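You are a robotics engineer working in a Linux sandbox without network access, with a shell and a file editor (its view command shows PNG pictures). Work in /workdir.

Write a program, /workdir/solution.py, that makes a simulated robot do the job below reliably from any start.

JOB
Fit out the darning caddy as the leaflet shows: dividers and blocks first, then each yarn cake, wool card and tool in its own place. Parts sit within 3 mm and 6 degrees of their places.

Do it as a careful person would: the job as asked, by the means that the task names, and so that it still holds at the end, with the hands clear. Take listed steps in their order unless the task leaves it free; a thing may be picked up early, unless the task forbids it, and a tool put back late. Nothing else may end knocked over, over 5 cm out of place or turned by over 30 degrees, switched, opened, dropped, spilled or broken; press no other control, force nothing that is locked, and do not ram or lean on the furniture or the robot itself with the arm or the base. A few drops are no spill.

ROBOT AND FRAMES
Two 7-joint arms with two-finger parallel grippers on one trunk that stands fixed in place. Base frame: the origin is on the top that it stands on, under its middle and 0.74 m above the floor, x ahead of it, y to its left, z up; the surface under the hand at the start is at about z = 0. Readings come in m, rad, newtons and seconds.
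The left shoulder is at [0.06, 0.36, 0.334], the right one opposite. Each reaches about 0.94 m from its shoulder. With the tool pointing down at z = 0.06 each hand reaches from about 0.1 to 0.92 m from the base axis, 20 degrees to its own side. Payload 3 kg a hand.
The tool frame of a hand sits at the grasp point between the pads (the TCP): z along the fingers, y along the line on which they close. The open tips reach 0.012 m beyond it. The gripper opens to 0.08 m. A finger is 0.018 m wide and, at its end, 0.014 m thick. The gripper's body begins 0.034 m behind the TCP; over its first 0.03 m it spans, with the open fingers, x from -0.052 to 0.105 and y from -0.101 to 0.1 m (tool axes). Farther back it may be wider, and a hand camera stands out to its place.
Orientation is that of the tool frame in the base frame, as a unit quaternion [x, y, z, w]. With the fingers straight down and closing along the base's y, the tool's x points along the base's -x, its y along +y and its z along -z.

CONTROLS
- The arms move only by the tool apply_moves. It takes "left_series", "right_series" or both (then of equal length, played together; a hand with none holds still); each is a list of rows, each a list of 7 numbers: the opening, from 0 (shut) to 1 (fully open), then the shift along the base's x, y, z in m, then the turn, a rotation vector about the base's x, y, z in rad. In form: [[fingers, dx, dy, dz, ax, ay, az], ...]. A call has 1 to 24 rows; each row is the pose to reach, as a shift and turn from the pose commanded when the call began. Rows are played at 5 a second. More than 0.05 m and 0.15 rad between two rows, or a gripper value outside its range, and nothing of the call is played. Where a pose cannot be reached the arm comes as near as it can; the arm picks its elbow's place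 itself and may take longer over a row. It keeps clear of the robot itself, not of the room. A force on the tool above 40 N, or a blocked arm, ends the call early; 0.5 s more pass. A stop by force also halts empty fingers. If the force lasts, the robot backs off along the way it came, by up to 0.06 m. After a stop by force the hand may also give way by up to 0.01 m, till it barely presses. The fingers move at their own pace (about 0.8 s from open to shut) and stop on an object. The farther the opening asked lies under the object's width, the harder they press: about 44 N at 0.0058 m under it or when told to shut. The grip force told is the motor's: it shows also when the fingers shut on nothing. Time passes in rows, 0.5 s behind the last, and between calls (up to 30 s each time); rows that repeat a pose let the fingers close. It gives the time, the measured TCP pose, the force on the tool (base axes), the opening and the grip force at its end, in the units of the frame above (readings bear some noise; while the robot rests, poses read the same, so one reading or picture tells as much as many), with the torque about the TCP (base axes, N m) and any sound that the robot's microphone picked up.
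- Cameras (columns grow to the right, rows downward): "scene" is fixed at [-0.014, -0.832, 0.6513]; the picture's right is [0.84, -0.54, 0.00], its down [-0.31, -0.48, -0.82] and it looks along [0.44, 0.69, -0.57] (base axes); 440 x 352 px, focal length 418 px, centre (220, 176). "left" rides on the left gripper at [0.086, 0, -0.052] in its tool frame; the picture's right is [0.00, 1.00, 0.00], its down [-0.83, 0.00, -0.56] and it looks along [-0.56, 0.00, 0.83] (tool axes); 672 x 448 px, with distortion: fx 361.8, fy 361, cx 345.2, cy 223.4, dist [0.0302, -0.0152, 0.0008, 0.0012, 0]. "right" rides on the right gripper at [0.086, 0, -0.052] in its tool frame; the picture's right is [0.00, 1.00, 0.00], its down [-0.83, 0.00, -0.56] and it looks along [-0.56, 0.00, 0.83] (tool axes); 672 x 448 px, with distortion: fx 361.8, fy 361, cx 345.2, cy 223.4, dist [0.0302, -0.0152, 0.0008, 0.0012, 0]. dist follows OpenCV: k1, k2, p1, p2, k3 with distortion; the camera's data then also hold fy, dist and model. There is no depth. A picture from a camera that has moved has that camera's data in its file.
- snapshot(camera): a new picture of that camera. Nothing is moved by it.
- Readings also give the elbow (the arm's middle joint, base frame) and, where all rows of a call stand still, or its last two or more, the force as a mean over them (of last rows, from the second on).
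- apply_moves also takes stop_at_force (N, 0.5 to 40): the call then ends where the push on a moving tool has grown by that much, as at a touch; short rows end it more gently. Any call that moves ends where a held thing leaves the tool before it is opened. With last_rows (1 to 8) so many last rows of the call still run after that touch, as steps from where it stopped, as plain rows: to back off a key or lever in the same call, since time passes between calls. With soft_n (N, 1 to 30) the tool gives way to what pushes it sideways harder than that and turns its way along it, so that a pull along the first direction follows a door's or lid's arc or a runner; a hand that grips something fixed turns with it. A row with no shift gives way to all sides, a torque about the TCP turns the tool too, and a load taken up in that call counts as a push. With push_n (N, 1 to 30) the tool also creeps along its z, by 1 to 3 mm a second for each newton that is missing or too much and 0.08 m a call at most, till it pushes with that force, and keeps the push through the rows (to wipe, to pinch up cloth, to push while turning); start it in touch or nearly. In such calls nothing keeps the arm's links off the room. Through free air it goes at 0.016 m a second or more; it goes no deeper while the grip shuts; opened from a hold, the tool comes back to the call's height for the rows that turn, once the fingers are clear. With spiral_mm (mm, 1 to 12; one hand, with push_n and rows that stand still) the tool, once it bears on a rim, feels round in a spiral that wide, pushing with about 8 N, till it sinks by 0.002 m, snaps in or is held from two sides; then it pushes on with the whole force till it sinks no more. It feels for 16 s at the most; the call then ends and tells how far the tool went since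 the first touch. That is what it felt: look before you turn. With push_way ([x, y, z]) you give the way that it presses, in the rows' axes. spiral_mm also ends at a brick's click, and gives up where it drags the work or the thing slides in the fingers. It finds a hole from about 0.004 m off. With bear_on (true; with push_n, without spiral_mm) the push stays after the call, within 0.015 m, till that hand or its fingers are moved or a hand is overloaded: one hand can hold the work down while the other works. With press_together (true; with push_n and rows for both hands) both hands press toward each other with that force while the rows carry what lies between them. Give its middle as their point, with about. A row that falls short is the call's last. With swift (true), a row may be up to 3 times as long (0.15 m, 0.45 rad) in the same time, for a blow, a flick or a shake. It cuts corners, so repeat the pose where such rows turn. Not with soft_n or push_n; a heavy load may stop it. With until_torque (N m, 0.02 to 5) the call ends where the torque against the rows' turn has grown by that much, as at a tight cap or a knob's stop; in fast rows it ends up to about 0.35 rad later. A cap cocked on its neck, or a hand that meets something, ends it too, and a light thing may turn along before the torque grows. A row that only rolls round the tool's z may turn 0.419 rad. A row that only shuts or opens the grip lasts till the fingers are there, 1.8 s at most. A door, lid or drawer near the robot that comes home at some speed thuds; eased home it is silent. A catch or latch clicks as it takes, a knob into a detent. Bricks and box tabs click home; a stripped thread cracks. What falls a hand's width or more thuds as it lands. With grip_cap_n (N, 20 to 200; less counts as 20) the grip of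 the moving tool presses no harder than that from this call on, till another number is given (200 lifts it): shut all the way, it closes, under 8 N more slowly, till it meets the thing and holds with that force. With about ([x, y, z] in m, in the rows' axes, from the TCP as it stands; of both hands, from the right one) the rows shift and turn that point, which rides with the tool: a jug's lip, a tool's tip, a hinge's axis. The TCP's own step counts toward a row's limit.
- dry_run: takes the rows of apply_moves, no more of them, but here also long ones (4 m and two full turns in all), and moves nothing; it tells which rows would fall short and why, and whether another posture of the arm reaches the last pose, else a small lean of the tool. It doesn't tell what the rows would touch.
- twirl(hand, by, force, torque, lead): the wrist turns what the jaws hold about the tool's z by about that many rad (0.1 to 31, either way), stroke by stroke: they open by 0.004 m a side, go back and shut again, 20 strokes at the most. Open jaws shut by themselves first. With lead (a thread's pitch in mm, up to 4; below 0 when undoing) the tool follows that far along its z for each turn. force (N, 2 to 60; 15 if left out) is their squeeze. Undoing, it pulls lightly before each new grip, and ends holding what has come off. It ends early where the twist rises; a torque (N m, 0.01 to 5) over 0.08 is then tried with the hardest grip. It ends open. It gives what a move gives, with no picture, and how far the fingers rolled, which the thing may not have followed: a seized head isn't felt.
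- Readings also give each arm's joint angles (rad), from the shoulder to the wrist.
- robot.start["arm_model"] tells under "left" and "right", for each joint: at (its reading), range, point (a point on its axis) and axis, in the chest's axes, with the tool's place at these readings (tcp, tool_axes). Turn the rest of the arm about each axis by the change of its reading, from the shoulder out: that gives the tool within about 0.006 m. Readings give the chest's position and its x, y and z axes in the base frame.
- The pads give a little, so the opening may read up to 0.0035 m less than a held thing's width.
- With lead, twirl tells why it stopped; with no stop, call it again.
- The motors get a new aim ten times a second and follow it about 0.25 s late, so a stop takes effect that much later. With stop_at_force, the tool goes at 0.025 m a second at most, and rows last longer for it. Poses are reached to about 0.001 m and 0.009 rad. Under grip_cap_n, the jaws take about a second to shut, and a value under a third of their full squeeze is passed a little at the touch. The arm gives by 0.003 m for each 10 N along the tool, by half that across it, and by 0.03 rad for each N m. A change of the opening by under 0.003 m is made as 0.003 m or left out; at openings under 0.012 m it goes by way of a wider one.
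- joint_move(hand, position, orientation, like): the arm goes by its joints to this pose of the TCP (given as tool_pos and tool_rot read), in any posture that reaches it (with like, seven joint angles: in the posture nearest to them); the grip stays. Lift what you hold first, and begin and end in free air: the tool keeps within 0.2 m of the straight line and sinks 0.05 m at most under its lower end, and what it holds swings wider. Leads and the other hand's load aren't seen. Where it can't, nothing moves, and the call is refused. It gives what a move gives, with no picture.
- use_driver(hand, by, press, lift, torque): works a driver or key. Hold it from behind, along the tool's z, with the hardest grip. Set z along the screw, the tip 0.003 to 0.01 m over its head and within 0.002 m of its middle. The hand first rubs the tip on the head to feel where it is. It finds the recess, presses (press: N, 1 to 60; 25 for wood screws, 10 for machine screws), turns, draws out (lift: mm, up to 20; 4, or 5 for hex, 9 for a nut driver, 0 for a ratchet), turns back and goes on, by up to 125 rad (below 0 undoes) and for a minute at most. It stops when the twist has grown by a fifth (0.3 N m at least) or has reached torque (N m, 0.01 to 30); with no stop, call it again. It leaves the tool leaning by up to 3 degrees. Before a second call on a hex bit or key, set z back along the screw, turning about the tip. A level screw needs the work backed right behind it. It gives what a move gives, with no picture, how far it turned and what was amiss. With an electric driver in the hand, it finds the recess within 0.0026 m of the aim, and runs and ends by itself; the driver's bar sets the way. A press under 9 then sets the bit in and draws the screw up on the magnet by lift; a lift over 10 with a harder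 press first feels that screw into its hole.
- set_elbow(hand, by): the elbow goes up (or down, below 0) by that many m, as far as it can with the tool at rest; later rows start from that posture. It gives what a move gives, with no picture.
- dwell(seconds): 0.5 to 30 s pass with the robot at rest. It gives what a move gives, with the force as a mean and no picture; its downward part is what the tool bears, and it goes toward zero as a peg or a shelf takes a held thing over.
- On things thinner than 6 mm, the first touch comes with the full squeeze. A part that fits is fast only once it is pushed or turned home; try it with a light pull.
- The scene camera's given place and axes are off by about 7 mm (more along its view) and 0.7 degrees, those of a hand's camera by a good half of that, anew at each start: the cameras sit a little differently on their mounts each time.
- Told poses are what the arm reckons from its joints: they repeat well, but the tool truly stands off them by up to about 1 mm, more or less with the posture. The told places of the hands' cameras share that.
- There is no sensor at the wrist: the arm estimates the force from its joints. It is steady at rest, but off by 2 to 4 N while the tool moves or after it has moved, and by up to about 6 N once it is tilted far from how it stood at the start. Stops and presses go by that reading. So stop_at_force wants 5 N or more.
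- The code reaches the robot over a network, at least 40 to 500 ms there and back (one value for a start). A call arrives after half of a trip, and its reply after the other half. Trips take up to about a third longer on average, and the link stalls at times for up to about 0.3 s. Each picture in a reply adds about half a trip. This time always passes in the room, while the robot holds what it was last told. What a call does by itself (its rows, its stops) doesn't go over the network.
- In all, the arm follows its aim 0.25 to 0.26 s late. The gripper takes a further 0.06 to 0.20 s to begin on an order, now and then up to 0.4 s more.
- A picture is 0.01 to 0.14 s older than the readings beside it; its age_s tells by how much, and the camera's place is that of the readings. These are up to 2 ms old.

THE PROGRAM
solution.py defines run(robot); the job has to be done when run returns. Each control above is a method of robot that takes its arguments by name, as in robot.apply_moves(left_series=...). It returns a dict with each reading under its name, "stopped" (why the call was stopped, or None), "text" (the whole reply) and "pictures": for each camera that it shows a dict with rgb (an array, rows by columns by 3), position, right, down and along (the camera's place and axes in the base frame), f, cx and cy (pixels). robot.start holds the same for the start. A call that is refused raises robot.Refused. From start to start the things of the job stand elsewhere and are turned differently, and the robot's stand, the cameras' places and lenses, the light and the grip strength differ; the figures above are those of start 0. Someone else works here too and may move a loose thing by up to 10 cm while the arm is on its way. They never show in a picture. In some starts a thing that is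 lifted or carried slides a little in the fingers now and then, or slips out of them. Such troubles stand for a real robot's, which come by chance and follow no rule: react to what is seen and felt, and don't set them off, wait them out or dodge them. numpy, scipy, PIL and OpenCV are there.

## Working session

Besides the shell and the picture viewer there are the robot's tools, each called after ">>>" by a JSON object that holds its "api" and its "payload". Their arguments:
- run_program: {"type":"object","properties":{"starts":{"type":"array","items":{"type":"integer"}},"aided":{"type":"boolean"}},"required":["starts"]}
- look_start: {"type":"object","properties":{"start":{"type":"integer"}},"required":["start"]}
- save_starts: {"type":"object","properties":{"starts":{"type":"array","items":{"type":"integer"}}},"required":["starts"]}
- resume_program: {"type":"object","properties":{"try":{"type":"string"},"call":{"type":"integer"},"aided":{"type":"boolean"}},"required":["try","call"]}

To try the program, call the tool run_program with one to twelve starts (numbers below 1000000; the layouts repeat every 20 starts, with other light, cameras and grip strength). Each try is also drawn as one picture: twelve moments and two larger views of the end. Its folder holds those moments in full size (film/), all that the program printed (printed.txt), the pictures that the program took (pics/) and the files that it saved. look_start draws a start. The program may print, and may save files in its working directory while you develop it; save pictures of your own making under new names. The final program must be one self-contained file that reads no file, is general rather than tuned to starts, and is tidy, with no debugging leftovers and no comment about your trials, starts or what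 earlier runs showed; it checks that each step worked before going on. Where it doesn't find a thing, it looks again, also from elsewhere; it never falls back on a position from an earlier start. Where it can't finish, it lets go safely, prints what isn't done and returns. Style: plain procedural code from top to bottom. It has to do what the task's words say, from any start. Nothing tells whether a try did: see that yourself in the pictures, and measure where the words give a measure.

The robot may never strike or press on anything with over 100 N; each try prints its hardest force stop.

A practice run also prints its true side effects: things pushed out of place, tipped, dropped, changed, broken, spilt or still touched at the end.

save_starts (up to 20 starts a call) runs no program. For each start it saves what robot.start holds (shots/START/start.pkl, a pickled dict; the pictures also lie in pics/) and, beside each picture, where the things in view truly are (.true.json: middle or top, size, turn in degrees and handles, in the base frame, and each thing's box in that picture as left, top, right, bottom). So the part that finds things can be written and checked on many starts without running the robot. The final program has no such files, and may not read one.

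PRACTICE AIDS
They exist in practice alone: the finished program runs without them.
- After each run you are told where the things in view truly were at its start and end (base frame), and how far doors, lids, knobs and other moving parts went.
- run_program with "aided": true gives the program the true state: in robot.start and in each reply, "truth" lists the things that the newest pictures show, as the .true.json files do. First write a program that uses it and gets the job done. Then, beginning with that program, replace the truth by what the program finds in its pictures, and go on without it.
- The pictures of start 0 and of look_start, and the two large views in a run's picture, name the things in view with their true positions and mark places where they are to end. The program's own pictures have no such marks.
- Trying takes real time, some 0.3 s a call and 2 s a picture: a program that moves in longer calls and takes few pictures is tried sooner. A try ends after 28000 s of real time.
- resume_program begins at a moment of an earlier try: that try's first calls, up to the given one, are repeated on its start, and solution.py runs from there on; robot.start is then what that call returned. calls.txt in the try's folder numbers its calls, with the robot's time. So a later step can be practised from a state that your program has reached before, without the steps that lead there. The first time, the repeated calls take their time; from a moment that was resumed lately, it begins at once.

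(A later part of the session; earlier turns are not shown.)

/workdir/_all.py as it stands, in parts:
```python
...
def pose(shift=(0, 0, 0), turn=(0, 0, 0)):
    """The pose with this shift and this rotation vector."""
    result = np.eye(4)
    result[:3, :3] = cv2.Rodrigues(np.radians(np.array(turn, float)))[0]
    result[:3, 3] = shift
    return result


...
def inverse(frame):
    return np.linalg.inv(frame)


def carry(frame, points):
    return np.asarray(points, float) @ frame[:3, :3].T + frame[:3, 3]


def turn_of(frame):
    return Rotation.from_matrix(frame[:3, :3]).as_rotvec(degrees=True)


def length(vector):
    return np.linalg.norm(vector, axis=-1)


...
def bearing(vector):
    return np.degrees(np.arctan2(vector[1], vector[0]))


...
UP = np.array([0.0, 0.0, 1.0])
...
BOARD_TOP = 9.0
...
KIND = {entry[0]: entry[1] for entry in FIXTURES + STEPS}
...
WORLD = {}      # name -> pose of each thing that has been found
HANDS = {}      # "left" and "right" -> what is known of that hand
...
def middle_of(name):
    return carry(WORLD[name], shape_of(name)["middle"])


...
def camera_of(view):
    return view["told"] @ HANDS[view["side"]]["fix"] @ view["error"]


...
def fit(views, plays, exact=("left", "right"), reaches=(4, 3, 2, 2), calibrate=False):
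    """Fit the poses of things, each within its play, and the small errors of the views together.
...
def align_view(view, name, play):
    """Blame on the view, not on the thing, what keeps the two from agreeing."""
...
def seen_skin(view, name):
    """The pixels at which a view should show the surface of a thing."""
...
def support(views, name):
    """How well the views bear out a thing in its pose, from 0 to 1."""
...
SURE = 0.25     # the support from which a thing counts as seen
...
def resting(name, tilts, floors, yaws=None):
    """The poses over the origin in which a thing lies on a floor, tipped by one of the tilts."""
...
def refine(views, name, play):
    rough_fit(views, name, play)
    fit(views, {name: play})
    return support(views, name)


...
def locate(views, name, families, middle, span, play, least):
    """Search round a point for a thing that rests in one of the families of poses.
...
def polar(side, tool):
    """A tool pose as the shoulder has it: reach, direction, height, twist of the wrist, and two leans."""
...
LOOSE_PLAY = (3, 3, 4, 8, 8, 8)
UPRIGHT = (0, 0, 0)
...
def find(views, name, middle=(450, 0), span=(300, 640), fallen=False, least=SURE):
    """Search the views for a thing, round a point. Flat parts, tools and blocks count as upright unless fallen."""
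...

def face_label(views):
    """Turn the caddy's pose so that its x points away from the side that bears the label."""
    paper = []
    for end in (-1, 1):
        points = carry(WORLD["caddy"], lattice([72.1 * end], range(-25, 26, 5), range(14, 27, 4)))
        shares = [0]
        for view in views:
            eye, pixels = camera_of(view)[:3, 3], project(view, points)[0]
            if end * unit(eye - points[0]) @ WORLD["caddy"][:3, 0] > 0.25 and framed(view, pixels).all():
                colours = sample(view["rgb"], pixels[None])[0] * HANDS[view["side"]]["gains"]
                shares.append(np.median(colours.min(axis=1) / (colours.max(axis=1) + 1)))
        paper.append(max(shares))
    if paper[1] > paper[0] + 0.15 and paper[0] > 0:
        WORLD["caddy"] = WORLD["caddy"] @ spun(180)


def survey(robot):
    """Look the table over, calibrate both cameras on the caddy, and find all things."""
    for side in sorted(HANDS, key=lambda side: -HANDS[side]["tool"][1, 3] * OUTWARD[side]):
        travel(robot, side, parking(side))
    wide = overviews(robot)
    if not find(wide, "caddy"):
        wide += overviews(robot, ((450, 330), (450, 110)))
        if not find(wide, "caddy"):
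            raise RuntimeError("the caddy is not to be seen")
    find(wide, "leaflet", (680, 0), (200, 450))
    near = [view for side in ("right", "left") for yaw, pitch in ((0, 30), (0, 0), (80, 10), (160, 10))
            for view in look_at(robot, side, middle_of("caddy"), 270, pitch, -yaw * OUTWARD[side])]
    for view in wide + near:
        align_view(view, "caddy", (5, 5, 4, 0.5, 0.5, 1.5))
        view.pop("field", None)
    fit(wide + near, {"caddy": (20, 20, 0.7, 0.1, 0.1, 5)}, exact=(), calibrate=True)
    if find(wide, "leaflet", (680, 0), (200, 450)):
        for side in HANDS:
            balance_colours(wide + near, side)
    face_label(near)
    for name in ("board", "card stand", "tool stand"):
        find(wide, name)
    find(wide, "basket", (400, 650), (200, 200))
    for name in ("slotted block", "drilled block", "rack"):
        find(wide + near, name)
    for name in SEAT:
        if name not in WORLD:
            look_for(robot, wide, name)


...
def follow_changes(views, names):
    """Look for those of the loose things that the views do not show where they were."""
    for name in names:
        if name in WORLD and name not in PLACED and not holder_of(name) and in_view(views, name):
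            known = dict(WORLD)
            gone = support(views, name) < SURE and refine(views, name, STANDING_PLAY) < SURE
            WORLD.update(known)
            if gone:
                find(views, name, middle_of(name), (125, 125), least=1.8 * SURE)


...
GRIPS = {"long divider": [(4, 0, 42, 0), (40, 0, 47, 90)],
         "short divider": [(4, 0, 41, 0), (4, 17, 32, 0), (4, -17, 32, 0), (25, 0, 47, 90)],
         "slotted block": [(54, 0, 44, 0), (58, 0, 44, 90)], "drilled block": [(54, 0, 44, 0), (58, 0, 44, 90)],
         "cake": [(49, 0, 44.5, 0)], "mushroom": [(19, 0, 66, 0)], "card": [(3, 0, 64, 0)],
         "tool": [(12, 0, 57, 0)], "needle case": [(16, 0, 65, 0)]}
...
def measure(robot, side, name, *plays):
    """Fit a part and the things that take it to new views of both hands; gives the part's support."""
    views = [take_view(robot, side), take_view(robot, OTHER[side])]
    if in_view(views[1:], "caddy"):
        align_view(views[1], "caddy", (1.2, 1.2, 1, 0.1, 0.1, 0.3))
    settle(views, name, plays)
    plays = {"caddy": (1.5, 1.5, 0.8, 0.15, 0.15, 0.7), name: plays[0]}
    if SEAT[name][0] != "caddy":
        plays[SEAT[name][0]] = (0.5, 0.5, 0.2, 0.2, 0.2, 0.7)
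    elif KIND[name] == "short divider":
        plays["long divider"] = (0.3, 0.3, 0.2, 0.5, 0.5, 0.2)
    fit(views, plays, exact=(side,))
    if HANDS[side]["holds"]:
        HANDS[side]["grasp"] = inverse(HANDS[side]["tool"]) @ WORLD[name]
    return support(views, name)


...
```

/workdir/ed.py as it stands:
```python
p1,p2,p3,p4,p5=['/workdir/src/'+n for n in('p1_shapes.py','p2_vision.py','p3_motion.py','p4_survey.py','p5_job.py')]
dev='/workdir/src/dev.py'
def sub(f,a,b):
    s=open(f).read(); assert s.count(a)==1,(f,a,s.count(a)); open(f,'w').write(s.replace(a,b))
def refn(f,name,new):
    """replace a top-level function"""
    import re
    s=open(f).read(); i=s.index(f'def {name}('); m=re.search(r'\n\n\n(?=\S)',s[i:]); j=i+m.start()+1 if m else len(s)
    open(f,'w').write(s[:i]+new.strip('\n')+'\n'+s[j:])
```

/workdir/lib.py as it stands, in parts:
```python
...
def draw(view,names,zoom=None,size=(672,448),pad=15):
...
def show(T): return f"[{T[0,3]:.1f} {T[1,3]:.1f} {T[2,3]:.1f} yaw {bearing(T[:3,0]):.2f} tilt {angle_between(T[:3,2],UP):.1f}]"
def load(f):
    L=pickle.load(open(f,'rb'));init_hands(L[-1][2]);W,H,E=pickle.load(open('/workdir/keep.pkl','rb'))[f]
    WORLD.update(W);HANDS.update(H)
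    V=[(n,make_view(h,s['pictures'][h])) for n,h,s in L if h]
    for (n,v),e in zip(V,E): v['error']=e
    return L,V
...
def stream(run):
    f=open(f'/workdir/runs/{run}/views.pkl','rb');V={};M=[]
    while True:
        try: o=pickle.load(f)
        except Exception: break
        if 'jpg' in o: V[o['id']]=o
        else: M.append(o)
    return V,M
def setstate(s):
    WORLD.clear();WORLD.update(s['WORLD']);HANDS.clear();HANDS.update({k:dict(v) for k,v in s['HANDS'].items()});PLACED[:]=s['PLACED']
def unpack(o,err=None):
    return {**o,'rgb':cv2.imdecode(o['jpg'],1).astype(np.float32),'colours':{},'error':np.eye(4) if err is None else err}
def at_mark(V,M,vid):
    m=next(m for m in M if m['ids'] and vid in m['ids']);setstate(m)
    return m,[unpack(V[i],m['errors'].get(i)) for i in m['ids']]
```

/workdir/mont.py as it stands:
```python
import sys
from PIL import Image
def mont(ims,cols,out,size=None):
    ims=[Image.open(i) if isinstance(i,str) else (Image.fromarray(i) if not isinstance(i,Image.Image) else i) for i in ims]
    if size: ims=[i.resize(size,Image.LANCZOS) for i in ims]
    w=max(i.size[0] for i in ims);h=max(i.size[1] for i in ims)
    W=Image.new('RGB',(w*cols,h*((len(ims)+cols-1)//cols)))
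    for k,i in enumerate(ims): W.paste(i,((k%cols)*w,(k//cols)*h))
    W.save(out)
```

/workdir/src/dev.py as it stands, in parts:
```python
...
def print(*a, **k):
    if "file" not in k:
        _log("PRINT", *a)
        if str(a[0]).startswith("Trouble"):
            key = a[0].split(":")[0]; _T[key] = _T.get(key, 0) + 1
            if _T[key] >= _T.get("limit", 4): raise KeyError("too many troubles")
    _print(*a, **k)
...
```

```bash
cd /workdir && cat > t7.py <<'EOF'
from lib import *
def calib(run,verbose=True):
    V,M=stream(run); setstate(V[6]['before'])
    vs=[unpack(V[i]) for i in range(14)]
    for v in vs:
        align_view(v,'caddy',(5,5,4,.5,.5,1.5))
    if verbose:
        for v in vs: print(v['id'],v['side'],v['error'][:3,3],turn_of(v['error']),round(support([v],'caddy'),2))
    fit(vs, {"caddy": (20, 20, 0.7, 0.1, 0.1, 5)}, exact=(), calibrate=True)
    print(run,[np.round([*h["fix"][:3, 3], *turn_of(h["fix"])], 2) for h in HANDS.values()],show(WORLD['caddy']),[round(float(support([v],'caddy')),2) for v in vs])
    return vs
if __name__=='__main__':
    vs=calib(sys.argv[1])
    for v in vs: print(v['id'],v['side'],v['error'][:3,3],turn_of(v['error']))
    mont([draw(vs[i],['caddy'],['caddy'],size=(450,330),pad=30) for i in (4,5,6,7,8,9)],3,'v/a.png',(450,330))
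EOF
python3 t7.py 021_start35
```

```text
0 left [ 2.93 -2.45  0.97] [-0.   -0.02 -0.21] 0.73
1 left [-1.64  2.11 -2.21] [0.18 0.3  0.14] 0.91
2 left [ 1.09  1.85 -3.63] [0.06 0.05 0.1 ] 0.95
3 right [-17.66   3.73  -3.13] [ 0.05 -0.29 -0.58] 0.62
4 right [-14.7   -0.19  -4.42] [-0.22  0.28  0.05] 0.57
5 right [-1.96  1.19 -8.49] [-0.11 -0.01  0.19] 0.7
6 right [-2.95  5.82 -1.65] [-0.08  0.03 -0.03] 0.7
7 right [-1.5  -1.72 -5.17] [-1.22 -0.01 -0.08] 0.62
8 right [-3.59 -7.64 -3.38] [-0.19 -0.07 -0.01] 0.59
9 right [ 4.27 -2.87 -4.92] [ 0.23 -0.02 -0.17] 0.56
10 left [-2.58  4.31 -4.3 ] [0.26 0.43 0.25] 0.95
11 left [-2.1   4.19 -2.42] [0.44 0.4  0.19] 0.83
12 left [ 7.15  7.36 -1.12] [0.23 0.27 0.1 ] 0.88
13 left [12.17 -1.28 -5.34] [0.24 0.43 0.22] 0.89
021_start35 [array([ 3.49,  1.23, -4.64,  0.38,  0.62,  0.29]), array([11.5 ,  5.75,  0.65,  1.18, -2.02, -0.62])] [355.7 -31.2 8.9 yaw 0.06 tilt 0.1] [0.71, 0.91, 0.95, 0.57, 0.6, 0.52, 0.43, 0.37, 0.63, 0.45, 0.95, 0.83, 0.88, 0.89]
0 left [ 0.2  -0.1   0.15] [0.02 0.07 0.03]
1 left [-0.14 -0.05 -0.11] [ 0.01 -0.05 -0.  ]
2 left [-0.05 -0.11  0.  ] [ 0.02 -0.01 -0.  ]
3 right [-0.2  -0.18  0.19] [-0.01 -0.05 -0.01]
4 right [-0.27 -0.28 -0.02] [ 0.06 -0.07 -0.04]
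5 right [-0.11 -0.2  -0.12] [ 0.05 -0.03 -0.  ]
6 right [0.56 0.69 0.07] [-0.1   0.08  0.01]
7 right [ 0.44 -0.31 -0.1 ] [0.06 0.07 0.  ]
8 right [-0.01  0.01 -0.03] [-0.   -0.    0.02]
9 right [-0.32  0.32 -0.  ] [-0.05 -0.05  0.01]
10 left [-0.22  0.14 -0.08] [-0.02 -0.04 -0.01]
11 left [-0.09 -0.01 -0.02] [ 0.   -0.02 -0.01]
12 left [0.2  0.22 0.16] [-0.04  0.02 -0.01]
13 left [ 0.29 -0.18 -0.15] [ 0.01  0.03 -0.  ]
```

View /workdir/v/a.png

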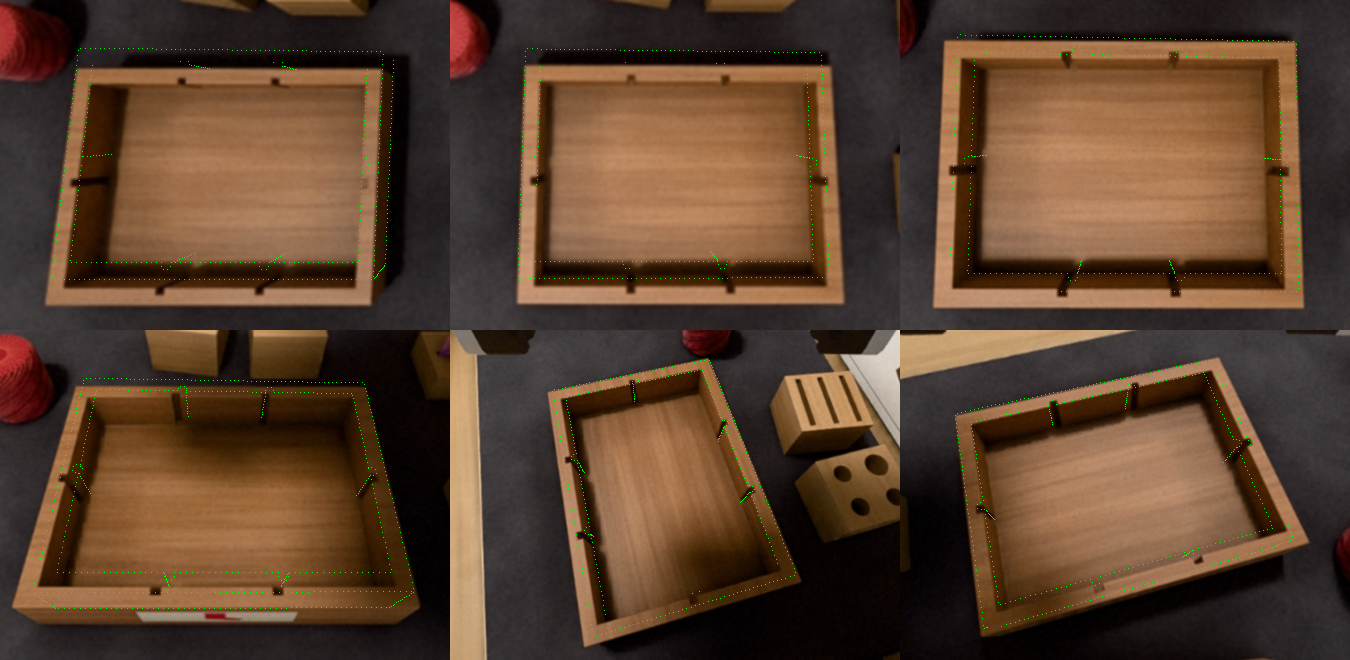

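```bash
cd /workdir && python3 - <<'EOF'
from ed import *
refn(p2,'align_view','''
def blame_view(view, name, known):
    """Put down to the view how a thing seems to have moved, and go back to what was known of the world."""
    camera = camera_of(view)
    view["error"] = view["error"] @ inverse(camera) @ known[name] @ inverse(WORLD[name]) @ camera
    WORLD.update(known)
''')
sub(p5,'''        align_view(views[1], "caddy", (1.2, 1.2, 1, 0.1, 0.1, 0.3))
''','''        known = dict(WORLD)
        refine(views[1:], "caddy", (1.2, 1.2, 1, 0.1, 0.1, 0.3))
        blame_view(views[1], "caddy", known)
''')
sub(p4,'''    for view in wide + near:
        align_view(view, "caddy", (5, 5, 4, 0.5, 0.5, 1.5))
        view.pop("field", None)
    fit(wide + near, {"caddy": (20, 20, 0.7, 0.1, 0.1, 5)}, exact=(), calibrate=True)
''','''    calibrate(wide + near)
''')
sub(p4,'''def face_label(views):''','''def calibrate(views):
    """Find the caddy in each view by itself, and from that how the cameras truly sit on the hands."""
    known, scores = dict(WORLD), []
    rests = resting("caddy", [UPRIGHT], [BOARD_TOP], bearing(known["caddy"][:3, 0]) + np.arange(-2, 3))
    for view in views:
        locate([view], "caddy", [rests], middle_of("caddy"), (30, 30), (3, 3, 6, 0.6, 0.6, 1.5), SURE)
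        scores.append(refine([view], "caddy", (3, 3, 4, 0.5, 0.5, 1)) * (len(seen_skin(view, "caddy")) > 60))
        blame_view(view, "caddy", known)
    best = {side: max(score for view, score in zip(views, scores) if view["side"] == side) for side in HANDS}
    trusted = [view for view, score in zip(views, scores) if score > 0.8 * best[view["side"]]]
    for group in (trusted, views):
        fit(group, {"caddy": (20, 20, 0.7, 0.1, 0.1, 5)}, exact=(), calibrate=True)
        for view in views:
            view["error"] = np.eye(4)
            view.pop("field", None)


def face_label(views):''')
EOF
cat > t7.py <<'EOF'
from lib import *
from multiprocessing import Pool
def one(a):
    run,seed=a
    V,M=stream(run); setstate(V[6]['before'])
    vs=[unpack(V[i]) for i in range(14)]
    rng=np.random.default_rng(seed); off={s:np.eye(4) for s in HANDS}
    if seed:
        off={s:pose(rng.normal(size=3)*(3,3,4),rng.normal(size=3)*0.35) for s in HANDS}
        for v in vs: v['told']=v['told']@off[v['side']]
        del WORLD['caddy']
        if not find(vs[:6],'caddy'): return f'{run} {seed} no caddy'
        for v in vs: v.pop('field',None)
    t=time.time();calibrate(vs)
    sup=[round(float(support([v],'caddy')),2) for v in vs]
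    return f"{run} {seed} {[np.round([*(off[s]@h['fix'])[:3, 3], *turn_of(off[s]@h['fix'])], 1).tolist() for s,h in HANDS.items()]} {show(WORLD['caddy'])[:18]} min {min(sup[1:3]+sup[4:])} {time.time()-t:.0f}s"
if __name__=='__main__':
    cv2.setNumThreads(1)
    with Pool(4) as p:
        for l in p.imap(one,[(r,s) for r in sys.argv[2:] for s in range(int(sys.argv[1]))]): print(l,flush=True)
EOF
nproc; export OMP_NUM_THREADS=1 OPENBLAS_NUM_THREADS=1; python3 t7.py 4 021_start35 021_start39 021_start43 021_start38
```

```text
2
021_start35 0 [[4.0, 1.1, -5.4, 0.4, 0.5, 0.4], [1.5, 0.6, 10.6, -0.7, -0.3, 0.1]] [355.2 -30.3 9.6 y min 0.57 5s
021_start35 1 [[4.0, 0.9, -5.4, 0.4, 0.6, 0.4], [2.6, 0.8, 10.7, -0.7, -0.4, 0.1]] [355.0 -29.6 9.4 y min 0.55 4s
021_start35 2 [[3.9, 0.6, -5.0, 0.3, 0.6, 0.4], [1.4, 0.3, 11.0, -0.8, -0.3, 0.1]] [355.2 -30.2 9.1 y min 0.57 4s
021_start35 3 [[4.2, 0.7, -5.4, 0.4, 0.6, 0.4], [2.5, 1.1, 10.7, -0.6, -0.4, 0.1]] [355.0 -29.6 9.5 y min 0.55 5s
021_start39 0 [[-1.1, -2.3, -1.3, -0.0, -0.0, 0.7], [3.6, 5.3, 9.2, -0.4, 0.2, -0.1]] [304.9 -29.1 9.5 y min 0.79 5s
021_start39 1 [[-1.2, -2.5, -0.9, -0.0, 0.0, 0.7], [3.6, 5.2, 9.6, -0.4, 0.2, -0.1]] [304.9 -29.1 9.2 y min 0.78 4s
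021_start39 2 [[-1.2, -2.7, -1.0, -0.1, 0.0, 0.7], [3.6, 5.2, 9.5, -0.4, 0.2, -0.1]] [304.9 -29.1 9.2 y min 0.79 5s
021_start39 3 [[-0.9, -2.8, -0.6, -0.1, -0.0, 0.7], [3.6, 5.2, 9.9, -0.3, 0.2, -0.1]] [304.9 -29.1 8.8 y min 0.77 5s
021_start43 0 [[0.8, 0.5, -6.7, -0.6, 0.1, 0.3], [4.1, 0.4, 9.2, -0.3, -0.1, -0.4]] [355.0 70.9 10.0 y min 0.59 5s
021_start43 1 [[0.8, 0.0, -6.0, -0.6, 0.1, 0.3], [4.1, 0.1, 9.8, -0.3, -0.1, -0.4]] [355.0 70.9 9.3 ya min 0.59 4s
021_start43 2 [[0.7, -0.2, -6.1, -0.7, 0.1, 0.3], [4.0, 0.0, 9.7, -0.3, -0.1, -0.4]] [355.0 70.9 9.4 ya min 0.59 4s
021_start43 3 [[1.0, 0.0, -6.4, -0.6, 0.0, 0.3], [4.0, 0.5, 9.4, -0.2, -0.0, -0.4]] [355.0 70.9 9.8 ya min 0.58 4s
021_start38 0 [[-0.5, 1.3, 6.8, -0.0, 0.5, 0.1], [-1.3, -0.2, 4.4, -0.1, 0.2, 0.7]] [354.3 -80.2 9.2 y min 0.5 4s
021_start38 1 [[-0.5, 1.6, 6.2, -0.0, 0.5, 0.1], [-1.4, 0.2, 3.7, -0.0, 0.2, 0.7]] [354.4 -80.2 9.9 y min 0.51 3s
021_start38 2 [[-0.6, 1.4, 6.2, -0.1, 0.5, 0.1], [-1.5, 0.1, 3.8, -0.1, 0.2, 0.7]] [354.4 -80.2 9.8 y min 0.51 3s
021_start38 3 [[-0.2, 1.1, 6.8, -0.1, 0.5, 0.1], [-1.5, 0.1, 4.3, -0.0, 0.2, 0.7]] [354.3 -80.2 9.2 y min 0.51 3s
```

```bash
cd /workdir && python3 - <<'EOF'
from ed import *
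sub(p4,'''    for group in (trusted, views):
        fit(group, {"caddy": (20, 20, 0.7, 0.1, 0.1, 5)}, exact=(), calibrate=True)
        for view in views:
            view["error"] = np.eye(4)
            view.pop("field", None)
''','''    fit(trusted, {"caddy": (20, 20, 0.7, 0.1, 0.1, 5)}, exact=(), calibrate=True)
    for view in views:
        view["error"] = np.eye(4)
        view.pop("field", None)
    fit(views, {"caddy": (5, 5, 0.7, 0.1, 0.1, 2)}, exact=(), calibrate=True)
''')
EOF
cat > t8.py <<'EOF'
from lib import *
out=[]
for run in sys.argv[1:]:
    V,M=stream(run); setstate(V[6]['before'])
    vs=[unpack(V[i]) for i in range(14)]
    calibrate(vs)
    sup=[round(float(support([v],'caddy')),2) for v in vs]; print(sup); print([round(float(length(v['error'][:3,3])),1) for v in vs])
    i=1+int(np.argmin([s+(k==3) for k,s in enumerate(sup)][1:])); out.append(draw(vs[i],['caddy'],['caddy'],size=(450,330),pad=30))
mont(out,3,'v/a.png',(450,330))
EOF
python3 t8.py 021_start35 021_start43 021_start38
```

```text
[0.68, 0.91, 0.95, 0.76, 0.92, 0.95, 0.95, 0.85, 0.93, 0.58, 0.95, 0.83, 0.88, 0.89]
[0.0, 0.1, 0.3, 0.1, 0.2, 0.3, 0.5, 0.2, 0.9, 0.2, 0.1, 0.3, 0.1, 0.5]
[0.86, 0.94, 0.93, 0.0, 0.9, 0.95, 0.94, 0.89, 0.94, 0.57, 0.93, 0.86, 0.9, 0.92]
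[0.0, 0.1, 0.2, 0.0, 0.1, 0.2, 0.3, 0.4, 1.0, 0.3, 0.2, 0.2, 0.2, 0.6]
[0.0, 0.88, 0.95, 0.84, 0.93, 0.94, 0.94, 0.85, 0.93, 0.89, 0.96, 0.88, 0.92, 0.94]
[0.0, 0.1, 0.2, 0.1, 0.3, 0.2, 0.5, 0.4, 0.5, 1.0, 0.6, 0.6, 0.5, 1.0]
```

View /workdir/v/a.png

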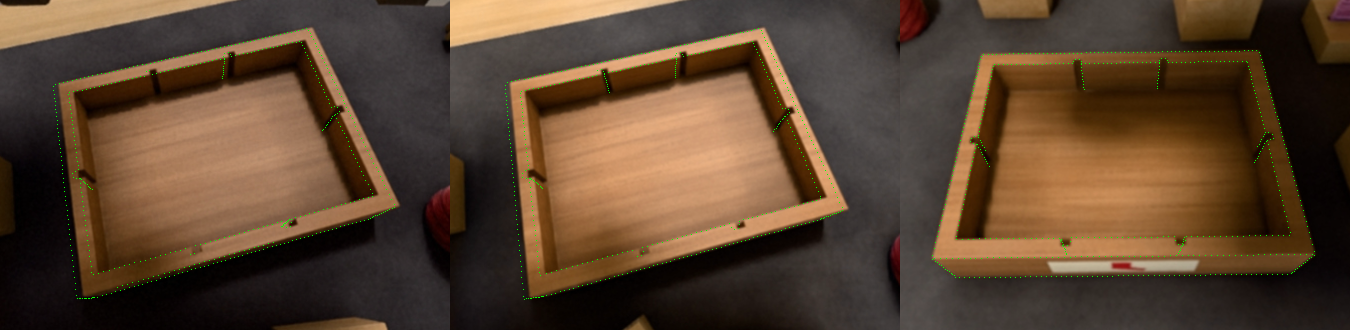

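```bash
cd /workdir && cat > t8.py <<'EOF'
from lib import *
out=[]
for run in sys.argv[1:]:
    V,M=stream(run); setstate(V[6]['before'])
    vs=[unpack(V[i]) for i in range(14)]
    calibrate(vs); known=dict(WORLD); print(run,show(WORLD['caddy']))
    r=[]
    for v in vs[1:3]+vs[4:]:
        v['error']=np.eye(4); s=refine([v],'caddy',(3,3,3,.3,.3,1)); d=WORLD['caddy']@pose((0,0,38))[:,3]-known['caddy']@pose((0,0,38))[:,3]
        r.append(f"{v['id']}{v['side'][0]}:{d[0]:.1f},{d[1]:.1f},{d[2]:.1f}"); WORLD.update(known)
    print('  '.join(r))
print([polar(v['side'],v['told']@inverse(HANDS[v['side']]['mount'])).round().tolist() for v in vs[6:]])
EOF
python3 t8.py 021_start35 021_start43 021_start38 021_start36 021_start22 021_start39
```

```text
021_start35 [355.2 -30.3 9.6 yaw -0.09 tilt 0.1]
1l:-0.0,-0.0,0.2  2l:0.5,-0.6,0.3  4r:-0.6,0.5,0.1  5r:-0.7,-0.1,0.0  6r:-0.8,0.1,0.2  7r:-0.2,-0.1,-0.1  8r:0.8,1.3,0.1  9r:-0.3,3.5,0.2  10l:0.1,-0.2,-0.0  11l:0.1,-0.5,-0.1  12l:0.2,-0.0,0.1  13l:0.7,-0.6,-0.2
021_start43 [355.0 70.9 10.0 yaw -0.04 tilt 0.0]
1l:-0.2,-0.3,-0.0  2l:0.1,-0.9,1.2  4r:0.2,0.2,0.3  5r:-0.3,0.4,0.4  6r:-0.2,0.9,0.1  7r:-0.3,0.8,-0.3  8r:0.5,0.7,-0.0  9r:0.6,1.7,0.1  10l:-0.4,-0.7,-0.0  11l:-0.4,-0.8,-0.2  12l:0.2,-0.7,0.1  13l:0.2,-1.9,-0.1
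021_start38 [354.3 -80.2 9.2 yaw -0.06 tilt 0.1]
1l:0.0,-0.2,0.1  2l:0.5,-0.3,-0.3  4r:-0.2,-1.0,0.8  5r:-0.4,-0.6,0.1  6r:-0.7,-0.5,-0.2  7r:-0.4,-0.4,0.2  8r:-0.8,0.2,-0.0  9r:-1.7,-0.5,0.0  10l:1.0,0.0,0.1  11l:0.9,0.4,-0.3  12l:0.5,0.7,-0.2  13l:1.3,1.2,0.1
021_start36 [355.1 20.2 8.6 yaw -0.08 tilt 0.2]
1l:0.0,-0.2,-0.1  2l:0.6,-0.5,0.5  4r:-0.1,0.1,-0.4  5r:-0.6,0.2,0.1  6r:-0.8,0.2,-0.2  7r:-0.1,-0.5,0.1  8r:-0.2,0.1,0.1  9r:-0.9,0.5,0.0  10l:0.1,-0.1,0.1  11l:0.5,-0.4,0.0  12l:0.6,0.1,0.1  13l:0.9,-0.0,-0.3
021_start22 [304.3 -29.2 9.2 yaw -0.10 tilt 0.1]
1l:-0.6,-0.2,-0.9  2l:0.5,0.1,0.1  4r:-0.3,-0.2,0.4  5r:-0.4,-0.4,-0.2  6r:-0.5,-0.5,-0.1  7r:-0.6,0.1,0.0  8r:-0.7,0.3,0.0  9r:-1.3,0.3,0.3  10l:0.9,-0.1,0.2  11l:0.9,-0.1,-0.5  12l:0.6,0.3,0.1  13l:1.2,0.5,-0.0
021_start39 [304.9 -29.1 9.5 yaw -0.05 tilt 0.1]
1l:-0.1,-0.4,0.0  2l:0.1,-0.2,0.5  4r:-0.4,0.4,-0.7  5r:-0.4,0.0,-0.2  6r:-0.5,0.3,0.1  7r:-0.4,-0.2,0.1  8r:-0.3,0.5,0.2  9r:-0.6,1.1,0.2  10l:0.4,-0.5,0.2  11l:0.3,-0.6,-0.0  12l:0.6,-0.3,-0.0  13l:1.0,-0.5,-0.3
[[446.0, 48.0, 209.0, -92.0, 0.0, 30.0], [387.0, 58.0, 210.0, -103.0, 0.0, 0.0], [403.0, 52.0, 215.0, -22.0, -0.0, 10.0], [422.0, 51.0, 215.0, 69.0, -0.0, 10.0], [492.0, -52.0, 211.0, 97.0, -0.0, 30.0], [440.0, -63.0, 211.0, 108.0, -0.0, 0.0], [448.0, -57.0, 216.0, 27.0, -0.0, 10.0], [469.0, -55.0, 217.0, -64.0, -0.0, 10.0]]
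```

```bash
cd /workdir && cat > t8.py <<'EOF'
from lib import *
for run in sys.argv[1:]:
    V,M=stream(run); setstate(V[6]['before'])
    vs=[unpack(V[i]) for i in range(14)]
    used={s:h['fix'] for s,h in M[0]['HANDS'].items()}
    line=run
    for side in HANDS:
        mine=[v for v in vs if v['side']==side]
        known=dict(WORLD)
        rests = resting("caddy", [UPRIGHT], [BOARD_TOP], bearing(known["caddy"][:3, 0]) + np.arange(-2, 3));sc=[]
        for view in mine:
            locate([view], "caddy", [rests], middle_of("caddy"), (30, 30), (3, 3, 6, 0.6, 0.6, 1.5), SURE)
            sc.append(refine([view], "caddy", (3, 3, 4, 0.5, 0.5, 1)) * (len(seen_skin(view, "caddy")) > 60))
            blame_view(view, "caddy", known)
        fit([v for v,s in zip(mine,sc) if s>.8*max(sc)], {"caddy": (20, 20, 0.7, 0.1, 0.1, 5)}, exact=(), calibrate=True)
        h=HANDS[side]
        # where a thing truly on the finger axis would be seen with the calibration that was used, if the per-side one is right
        p=carry(h['mount']@used[side]@inverse(h['fix'])@inverse(h['mount']),(0,0,15))-(0,0,15)
        ys=[carry(m['HANDS'][side]['grasp'],GRIPS[KIND[m['HANDS'][side]['holds']]][0][2]*UP*0.8)[1] for m in M if m['tag'].startswith('measure') and m['HANDS'][side]['holds']]
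        line+=f" | {side} cad {WORLD['caddy'][:3,3].round(1)} pred {p.round(1)} seen y {np.median(ys) if ys else 0:.1f} n{len(ys)} res {max(length(v['error'][:3,3]) for v in mine[4:]):.1f}"
    print(line,flush=True)
EOF
python3 t8.py 021_start43 021_start38 021_start36 021_start22 021_start40 021_start54 018_start32 018_start45 018_start57 018_start48
```

```text
021_start43 | left cad [354.6  69.5   9.2] pred [ 0.8  0.3 -0.6] seen y 0.4 n28 res 14.6 | right cad [355.1  72.    9.5] pred [ 0.6 -0.2 -0.2] seen y -1.6 n3 res 10.2
021_start38 | left cad [355.5 -79.6   8.7] pred [ 0.2 -0.6 -0. ] seen y -0.2 n22 res 0.2 | right cad [353.2 -80.8   9. ] pred [-0.5 -0.4 -0. ] seen y 1.4 n45 res 0.1
021_start36 | left cad [355.7  20.    7.8] pred [ 0.3 -0.2 -0.4] seen y 0.4 n23 res 0.2 | right cad [354.4  20.4   8.2] pred [-0.1 -0.1  0. ] seen y 0.7 n32 res 0.3
021_start22 | left cad [305.4 -29.2   8.8] pred [ 0.3 -0.8 -0. ] seen y -0.2 n30 res 0.2 | right cad [303.3 -29.3   9. ] pred [-0.2 -0.4 -0.1] seen y 0.6 n30 res 0.2
021_start40 | left cad [355.2 -79.5   7.7] pred [ 0.6 -0.4 -0.1] seen y 0.1 n12 res 0.2 | right cad [353.2 -78.9   8. ] pred [-0.1 -0.4 -0.1] seen y 1.2 n46 res 0.3
021_start54 | left cad [304.8  20.    7.8] pred [ 0.4 -0.3 -0.3] seen y -0.1 n12 res 0.2 | right cad [302.8  20.8   8.2] pred [-0.1 -0.2 -0.2] seen y 1.4 n15 res 0.3
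018_start32 | left cad [354.3  20.4   7.4] pred [-0.4  0.1 -0.5] seen y 0.3 n15 res 7.9 | right cad [356.   19.1   7.4] pred [1.3 0.8 0.1] seen y 0.0 n44 res 10.8
018_start45 | left cad [304.3 -29.9   8.1] pred [-0.1  0.6 -0.4] seen y -0.2 n20 res 14.1 | right cad [305.7 -30.5   8.4] pred [-0.1  0.3  0. ] seen y -0.7 n54 res 0.2
018_start57 | left cad [306.  119.5   8.4] pred [ 0.5  0.1 -0.1] seen y 0.4 n38 res 0.2 | right cad [305.2 121.9   8.3] pred [ 0.3 -0.4 -0.2] seen y 0.1 n22 res 0.1
018_start48 | left cad [354.1  71.5   9. ] pred [-0.1  0.  -0.4] seen y 0.2 n32 res 9.7 | right cad [356.4  68.3   9.3] pred [0.1 2.3 0.2] seen y 1.1 n28 res 0.2
```

```bash
cd /workdir && python3 - <<'EOF'
from ed import *
refn(p4,'calibrate','''
def calibrate(views):
    """Find the caddy in each view of one camera by itself, and from that how the camera truly sits on its hand."""
    known, scores = dict(WORLD), []
    rests = resting("caddy", [UPRIGHT], [BOARD_TOP], bearing(known["caddy"][:3, 0]) + np.arange(-2, 3))
    for view in views:
        locate([view], "caddy", [rests], middle_of("caddy"), (30, 30), (3, 3, 6, 0.6, 0.6, 1.5), SURE)
        scores.append(refine([view], "caddy", (3, 3, 4, 0.5, 0.5, 1)) * (len(seen_skin(view, "caddy")) > 60))
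        blame_view(view, "caddy", known)
    trusted = [view for view, score in zip(views, scores) if score > 0.7 * max(scores)]
    fit(trusted, {"caddy": (20, 20, 0.7, 0.1, 0.1, 5)}, exact=(), calibrate=True)
    for view in views:
        view["error"] = np.eye(4)
        view.pop("field", None)
    fit(views, {"caddy": (5, 5, 0.7, 0.1, 0.1, 2)}, exact=(), calibrate=True)
''')
sub(p4,'''    calibrate(wide + near)
''','''    places = []
    for side in HANDS:
        calibrate([view for view in wide + near if view["side"] == side])
        places.append(WORLD["caddy"][:3, 3].copy())
    WORLD["caddy"] = pose((places[0] - places[1]) / 2) @ WORLD["caddy"]
    fit(wide + near, {"caddy": (0.3, 0.3, 0.3, 0.05, 0.05, 0.1)}, exact=())
''')
sub(p5,'''(1.2, 1.2, 1, 0.1, 0.1, 0.3)''','''(1.8, 1.8, 1, 0.1, 0.1, 0.3)''')
EOF
cat > t7.py <<'EOF'
from lib import *
from multiprocessing import Pool
def one(a):
    run,seed=a
    V,M=stream(run); setstate(V[6]['before'])
    vs=[unpack(V[i]) for i in range(14)]
    rng=np.random.default_rng(seed); off={s:np.eye(4) for s in HANDS}
    if seed:
        off={s:pose(rng.normal(size=3)*(3,3,4),rng.normal(size=3)*0.35) for s in HANDS}
        for v in vs: v['told']=v['told']@off[v['side']]
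        del WORLD['caddy']
        if not find(vs[:6],'caddy'): return f'{run} {seed} no caddy'
        for v in vs: v.pop('field',None)
    t=time.time();places=[]
    for side in HANDS:
        calibrate([view for view in vs if view["side"] == side]); places.append(WORLD["caddy"][:3, 3].copy())
    res=max(length(v['error'][:3,3]) for v in vs)
    WORLD["caddy"] = pose((places[0] - places[1]) / 2) @ WORLD["caddy"]
    fit(vs, {"caddy": (0.3, 0.3, 0.3, 0.05, 0.05, 0.1)}, exact=())
    sup=[round(float(support([v],'caddy')),2) for v in vs]
    return f"{run[4:]} {seed} {[np.round([*(off[s]@h['fix'])[:3, 3], *turn_of(off[s]@h['fix'])], 1).tolist() for s,h in HANDS.items()]} {show(WORLD['caddy'])[:16]} min {min(sup[1:3]+sup[4:])} res {res:.1f}"
if __name__=='__main__':
    cv2.setNumThreads(1)
    with Pool(2) as p:
        for l in p.imap(one,[(r,s) for r in sys.argv[2:] for s in range(int(sys.argv[1]))]): print(l,flush=True)
EOF
export OMP_NUM_THREADS=1 OPENBLAS_NUM_THREADS=1; python3 t7.py 3 021_start35 021_start39 021_start43 018_start32 018_start45 018_start48
```

```text
start35 0 [[4.1, 0.8, -4.4, 0.4, 0.5, 0.4], [2.9, 1.3, 10.4, -0.6, -0.3, 0.0]] [355.0 -29.6 9.2 min 0.83 res 0.3
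start35 1 [[4.1, 0.7, -4.2, 0.3, 0.5, 0.4], [2.9, 1.3, 10.6, -0.6, -0.3, 0.0]] [355.0 -29.6 9.0 min 0.83 res 0.4
start35 2 [[3.9, 0.2, -3.8, 0.3, 0.5, 0.4], [2.8, 1.0, 10.8, -0.7, -0.3, 0.0]] [355.0 -29.6 8.7 min 0.83 res 0.4
start39 0 [[-1.0, -2.2, -0.7, -0.0, -0.0, 0.6], [3.9, 5.4, 9.2, -0.3, 0.2, -0.2]] [304.9 -29.2 9.3 min 0.81 res 0.2
start39 1 [[-1.1, -2.4, -0.2, -0.0, -0.0, 0.6], [3.9, 5.3, 9.5, -0.3, 0.2, -0.1]] [304.9 -29.1 8.9 min 0.81 res 0.2
start39 2 [[-1.0, -2.7, -0.3, -0.1, -0.0, 0.6], [3.9, 5.3, 9.4, -0.3, 0.2, -0.2]] [304.9 -29.1 9.0 min 0.81 res 0.2
start43 0 [[0.7, 0.7, -5.7, -0.5, -0.1, 0.2], [4.0, 0.6, 9.6, -0.3, 0.1, -0.4]] [355.0 70.8 9.5  min 0.86 res 0.2
start43 1 [[0.6, 0.1, -4.8, -0.6, -0.0, 0.3], [4.0, 0.4, 10.3, -0.3, 0.1, -0.4]] [355.0 70.8 8.6  min 0.86 res 0.3
start43 2 [[0.6, 0.0, -5.3, -0.6, -0.0, 0.3], [1.9, 0.1, 9.8, -0.4, 0.7, -1.9]] [355.0 70.9 9.2  min 0.67 res 0.7
start32 0 [[4.2, 5.0, -8.2, -0.0, -0.2, -0.6], [-1.0, 6.0, -1.4, -0.5, -0.2, -0.1]] [355.2 19.7 7.8  min 0.88 res 0.3
start32 1 [[4.2, 4.9, -8.1, -0.1, -0.2, -0.6], [-1.1, 5.9, -1.1, -0.5, -0.2, -0.0]] [355.2 19.7 7.6  min 0.88 res 0.3
start32 2 [[4.1, 4.7, -8.3, -0.1, -0.2, -0.5], [-1.2, 6.0, -1.5, -0.5, -0.1, -0.1]] [355.2 19.7 7.8  min 0.88 res 0.3
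start45 0 [[0.5, 1.5, -6.9, 0.0, -0.4, 0.4], [0.6, -3.7, -2.6, -0.3, -0.2, 0.1]] [305.2 -30.1 8.5 min 0.82 res 0.2
start45 1 [[-0.2, 1.3, -6.7, -0.0, -0.2, 0.4], [0.5, -3.7, -2.4, -0.3, -0.2, 0.1]] [305.2 -30.1 8.3 min 0.82 res 0.2
start45 2 [[0.5, 1.2, -7.0, -0.0, -0.4, 0.4], [0.4, -3.7, -2.6, -0.3, -0.2, 0.1]] [305.2 -30.1 8.6 min 0.82 res 0.2
start48 0 [[0.9, 4.4, -6.7, -0.5, 0.2, 0.6], [3.2, 1.5, 9.8, -0.2, -0.3, -0.1]] [355.3 70.1 9.4  min 0.84 res 0.5
start48 1 [[0.9, 4.0, -6.5, -0.6, 0.2, 0.6], [3.2, 1.6, 9.9, -0.2, -0.3, -0.0]] [355.3 70.0 9.2  min 0.84 res 0.5
start48 2 [[0.8, 3.5, -5.9, -0.6, 0.2, 0.6], [3.1, 1.2, 10.3, -0.3, -0.3, -0.1]] [355.3 70.1 8.7  min 0.84 res 0.5
```

```bash
cd /workdir && python3 tr.py 021_start43 021_start54 021_start22 021_start40 021_start36 021_start38; grep -n "PLAN mushroom" -A4 runs/021_start54/trace.txt | cut -c1-260
```

```text
== 021_start43
99 left short divider | L c2.5 p20 52/1.2 33/0.6 33/1.1 33/1.0 34/0.6 27/0.6 0/0.4
372 mushroom | 
   !372 neither hand can take the mushroom as it lies.
   <mushroom True [601.2 -200.7 27.3 yaw 171.0 tilt 103.2] 0.70> 
   !396 neither hand can take the mushroom as it lies.
   <mushroom True [601.3 -200.7 27.3 yaw -170.3 tilt 103.6] 0.75> 
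   !418 neither hand can take the mushroom as it lies.
   418 686s END cpu 121.691194623
== 021_start54
   find basket True [321.9 633.7 0.1 yaw -0.1 tilt 0.0] 0.33 v 0 6
335 yellow cake | L c2.4 p75 tilt88.4 REGRASP <yellow cake True [466.2 336.7 9.0 yaw -92.3 tilt 0.0] 0.90> L c1.4 48/0.2 28/0.6 22/0.4 -1/0.3
413 mushroom | R c1.0 p10 tilt6.6 STILL?0.29 
   !423 the fingers met something on their way to the mushroom.
   <mushroom True [362.2 -441.4 10.6 yaw -1.7 tilt 6.0] 0.59> R c1.0 p10 STILL?0.32 
   !451 the fingers met something on their way to the mushroom.
   <mushroom True [363.3 -440.6 9.9 yaw 0.6 tilt 8.9] 0.71> R c1.1 tilt8.9 STILL?0.28 
   !482 the fingers met something on their way to the mushroom.
   482 936s END cpu 110.174272623
== 021_start22
363 mushroom | R c1.0 STILL?0.00 
   !370 the mushroom is not where it was.
   <mushroom True [328.5 -425.5 9.0 yaw 1.3 tilt 0.0] 0.77> R c1.8 p30 44/0.3 26/0.5 19/0.3 1/0.5
493 blue card | L c10.6 d12 G[-1.0,0.3,4.4][0.0,0.2,0.2]s0.60 45/1.1 23/0.9 23/0.6 17/0.1 1/0.2
587 crochet hook | L c1.5 49/1.8 29/0.5 29/0.5 29/0.5 29/0.2 23/0.5 1/0.4
635 loom pick | R c2.3 p30 47/0.9 29/0.9 28/0.6 29/0.7 29/0.5 23/0.2 1/0.4
684 needle case | L c2.0 48/2.6 28/0.2 23/0.5 -1/0.2 
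   !727 All parts are in their places.
   727 1148s END cpu 171.338446325
== 021_start40
   find basket True [360.5 534.4 -0.2 yaw -0.2 tilt 0.0] 0.34 v 0 6
58 long divider | L c1.5 52/1.1 33/0.6 34/0.7 33/1.3 33/0.5 27/0.5 0/0.5
443 pink card | R c3.9 d12 STILL?0.26 
   !448 the pink card is not where it was.
   <pink card True [471.5 -268.8 12.9 yaw -91.7 tilt 2.0] 0.89> R c4.9 d12 39/1.2 23/0.5 18/0.3 0/1.3
654 needle case | R c2.4 p10 46/2.7 29/0.4 23/0.8 -0/0.7 
   !693 All parts are in their places.
   693 1077s END cpu 173.920639807
== 021_start36
617 needle case | L c1.6 46/2.6 29/0.4 24/0.3 -1/0.6 
   !660 All parts are in their places.
   660 1062s END cpu 164.96648961
== 021_start38
58 long divider | L c1.5 53/1.1 33/0.9 33/1.2 33/0.6 33/1.1 27/0.5 0/0.4
104 left short divider | R c2.0 53/2.7 33/0.6 33/0.8 33/0.7 34/0.8 27/0.6 -0/0.5
152 right short divider | R c1.6 53/2.7 33/0.7 33/1.5 33/0.7 33/0.3 27/0.6 -0/0.4
271 teal cake | L c1.2 49/1.4 29/0.2 24/0.1 W 24/0.5 W 25/0.6 34/0.3 28/0.4 23/2.1 -1/0.2
661 needle case | L c2.4 47/3.4 28/1.0 29/0.6 29/0.4 23/0.4 -1/0.7 
   !712 All parts are in their places.
   712 1112s END cpu 174.727988135
151:[417 809s] PLAN mushroom [362.8 -441.7 8.1 yaw 1.9 tilt 6.6] right cost 1.0 open 43.0 rel 33.0 drop 0 final True grip [0.0, 0.0, 66.0] pitch 10 take [317.0, -16.0, 74.0, -30.0, 6.0, 12.0] leave [436.0, 61.0, 82.0, 69.0, 0.0, 10.0]
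152-[421 818s]   still mushroom True [363.4 -440.0 8.1 yaw 1.8 tilt 6.7] v108 s=0.29
153-[423 821s]   reply apply_moves stopped in row 4 (right hand): the force on the tool changed by as much as was asked; the commanded pose now lies on the row's line, as far along as the tool got
154-[423 821s] PRINT Trouble with the mushroom: the fingers met something on their way to the mushroom.
155-[444 861s]   find mushroom True [362.2 -441.4 10.6 yaw -1.7 tilt 6.0] 0.59 v 109 6
156:[446 861s] PLAN mushroom [362.2 -441.4 10.6 yaw -1.7 tilt 6.0] right cost 1.0 open 43.0 rel 33.0 drop 0 final True grip [0.0, 0.0, 66.0] pitch 10 take [317.0, -16.0, 76.0, -37.0, 5.0, 13.0] leave [436.0, 61.0, 82.0, 72.0, 0.0, 10.0]
157-[449 873s]   still mushroom True [362.0 -440.6 10.6 yaw -2.6 tilt 6.1] v115 s=0.32
158-[451 877s]   reply apply_moves stopped in row 4 (right hand): the force on the tool changed by as much as was asked; the commanded pose now lies on the row's line, as far along as the tool got
159-[451 877s] PRINT Trouble with the mushroom: the fingers met something on their way to the mushroom.
160-[472 917s]   find mushroom True [363.3 -440.6 9.9 yaw 0.6 tilt 8.9] 0.71 v 116 6
--
162:[476 917s] PLAN mushroom [363.3 -440.6 9.9 yaw 0.6 tilt 8.9] right cost 1.1 open 43.0 rel 33.0 drop 0 final True grip [0.0, 0.0, 66.0] pitch 0 take [317.0, -17.0, 75.0, 1.0, 8.0, -4.0] leave [436.0, 61.0, 82.0, 67.0, 0.0, 0.0]
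163-[480 932s]   still mushroom True [362.8 -440.1 10.1 yaw -0.6 tilt 10.2] v122 s=0.28
164-[482 936s]   reply apply_moves stopped in row 4 (right hand): the force on the tool changed by as much as was asked; the commanded pose now lies on the row's line, as far along as the tool got
165-[482 936s] PRINT Trouble with the mushroom: the fingers met something on their way to the mushroom.
166-[482 936s] Traceback (most recent call last):
```

```bash
cd /workdir && python3 -c "
import json,glob
for i in range(20):
    seen={}
    for f in glob.glob(f'shots/{i}/pics/*.true.json'):
        for t in json.load(open(f)):
            if t.get('tilt',0)>4: seen[t['name'],tuple(t['centre'])]=t['tilt']
    if seen: print(i,seen)
"; cat > t8.py <<'EOF'
from lib import *
V,M=stream('021_start54'); out=[]
for i in (108,122):
    m,vs=at_mark(V,M,i); out.append(draw(vs[0],['mushroom'],['mushroom'],size=(340,300),pad=50))
m=next(m for m in M if m['tag']=='survey'); setstate(m)
vs=[unpack(V[i],m['errors'][i]) for i in range(6)]
for k in range(4):
    print(show(WORLD['mushroom']),middle_of('mushroom'),round(support(vs,'mushroom'),2))
    if k in (0,3): out+=[draw(vs[3],['mushroom'],['mushroom'],size=(340,300),pad=20)]
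    refine(vs,'mushroom',LOOSE_PLAY)
mont(out,4,'v/a.png',(340,300))
EOF
python3 t8.py
```

```text
[362.8 -441.7 8.1 yaw 1.92 tilt 6.6] [ 363.84 -446.34   49.87] 0.63
[363.1 -438.8 5.2 yaw -0.66 tilt 18.5] [ 363.12 -452.09   45.07] 0.69
[363.1 -438.0 4.8 yaw -0.71 tilt 23.5] [ 363.05 -454.8    43.26] 0.79
[363.1 -438.1 4.6 yaw -0.93 tilt 23.6] [ 363.03 -454.87   43.13] 0.79Traceback (most recent call last):
  File "<string>", line 7, in <module>
    if t.get('tilt',0)>4: seen[t['name'],tuple(t['centre'])]=t['tilt']
       ^^^^^
AttributeError: 'str' object has no attribute 'get'
```

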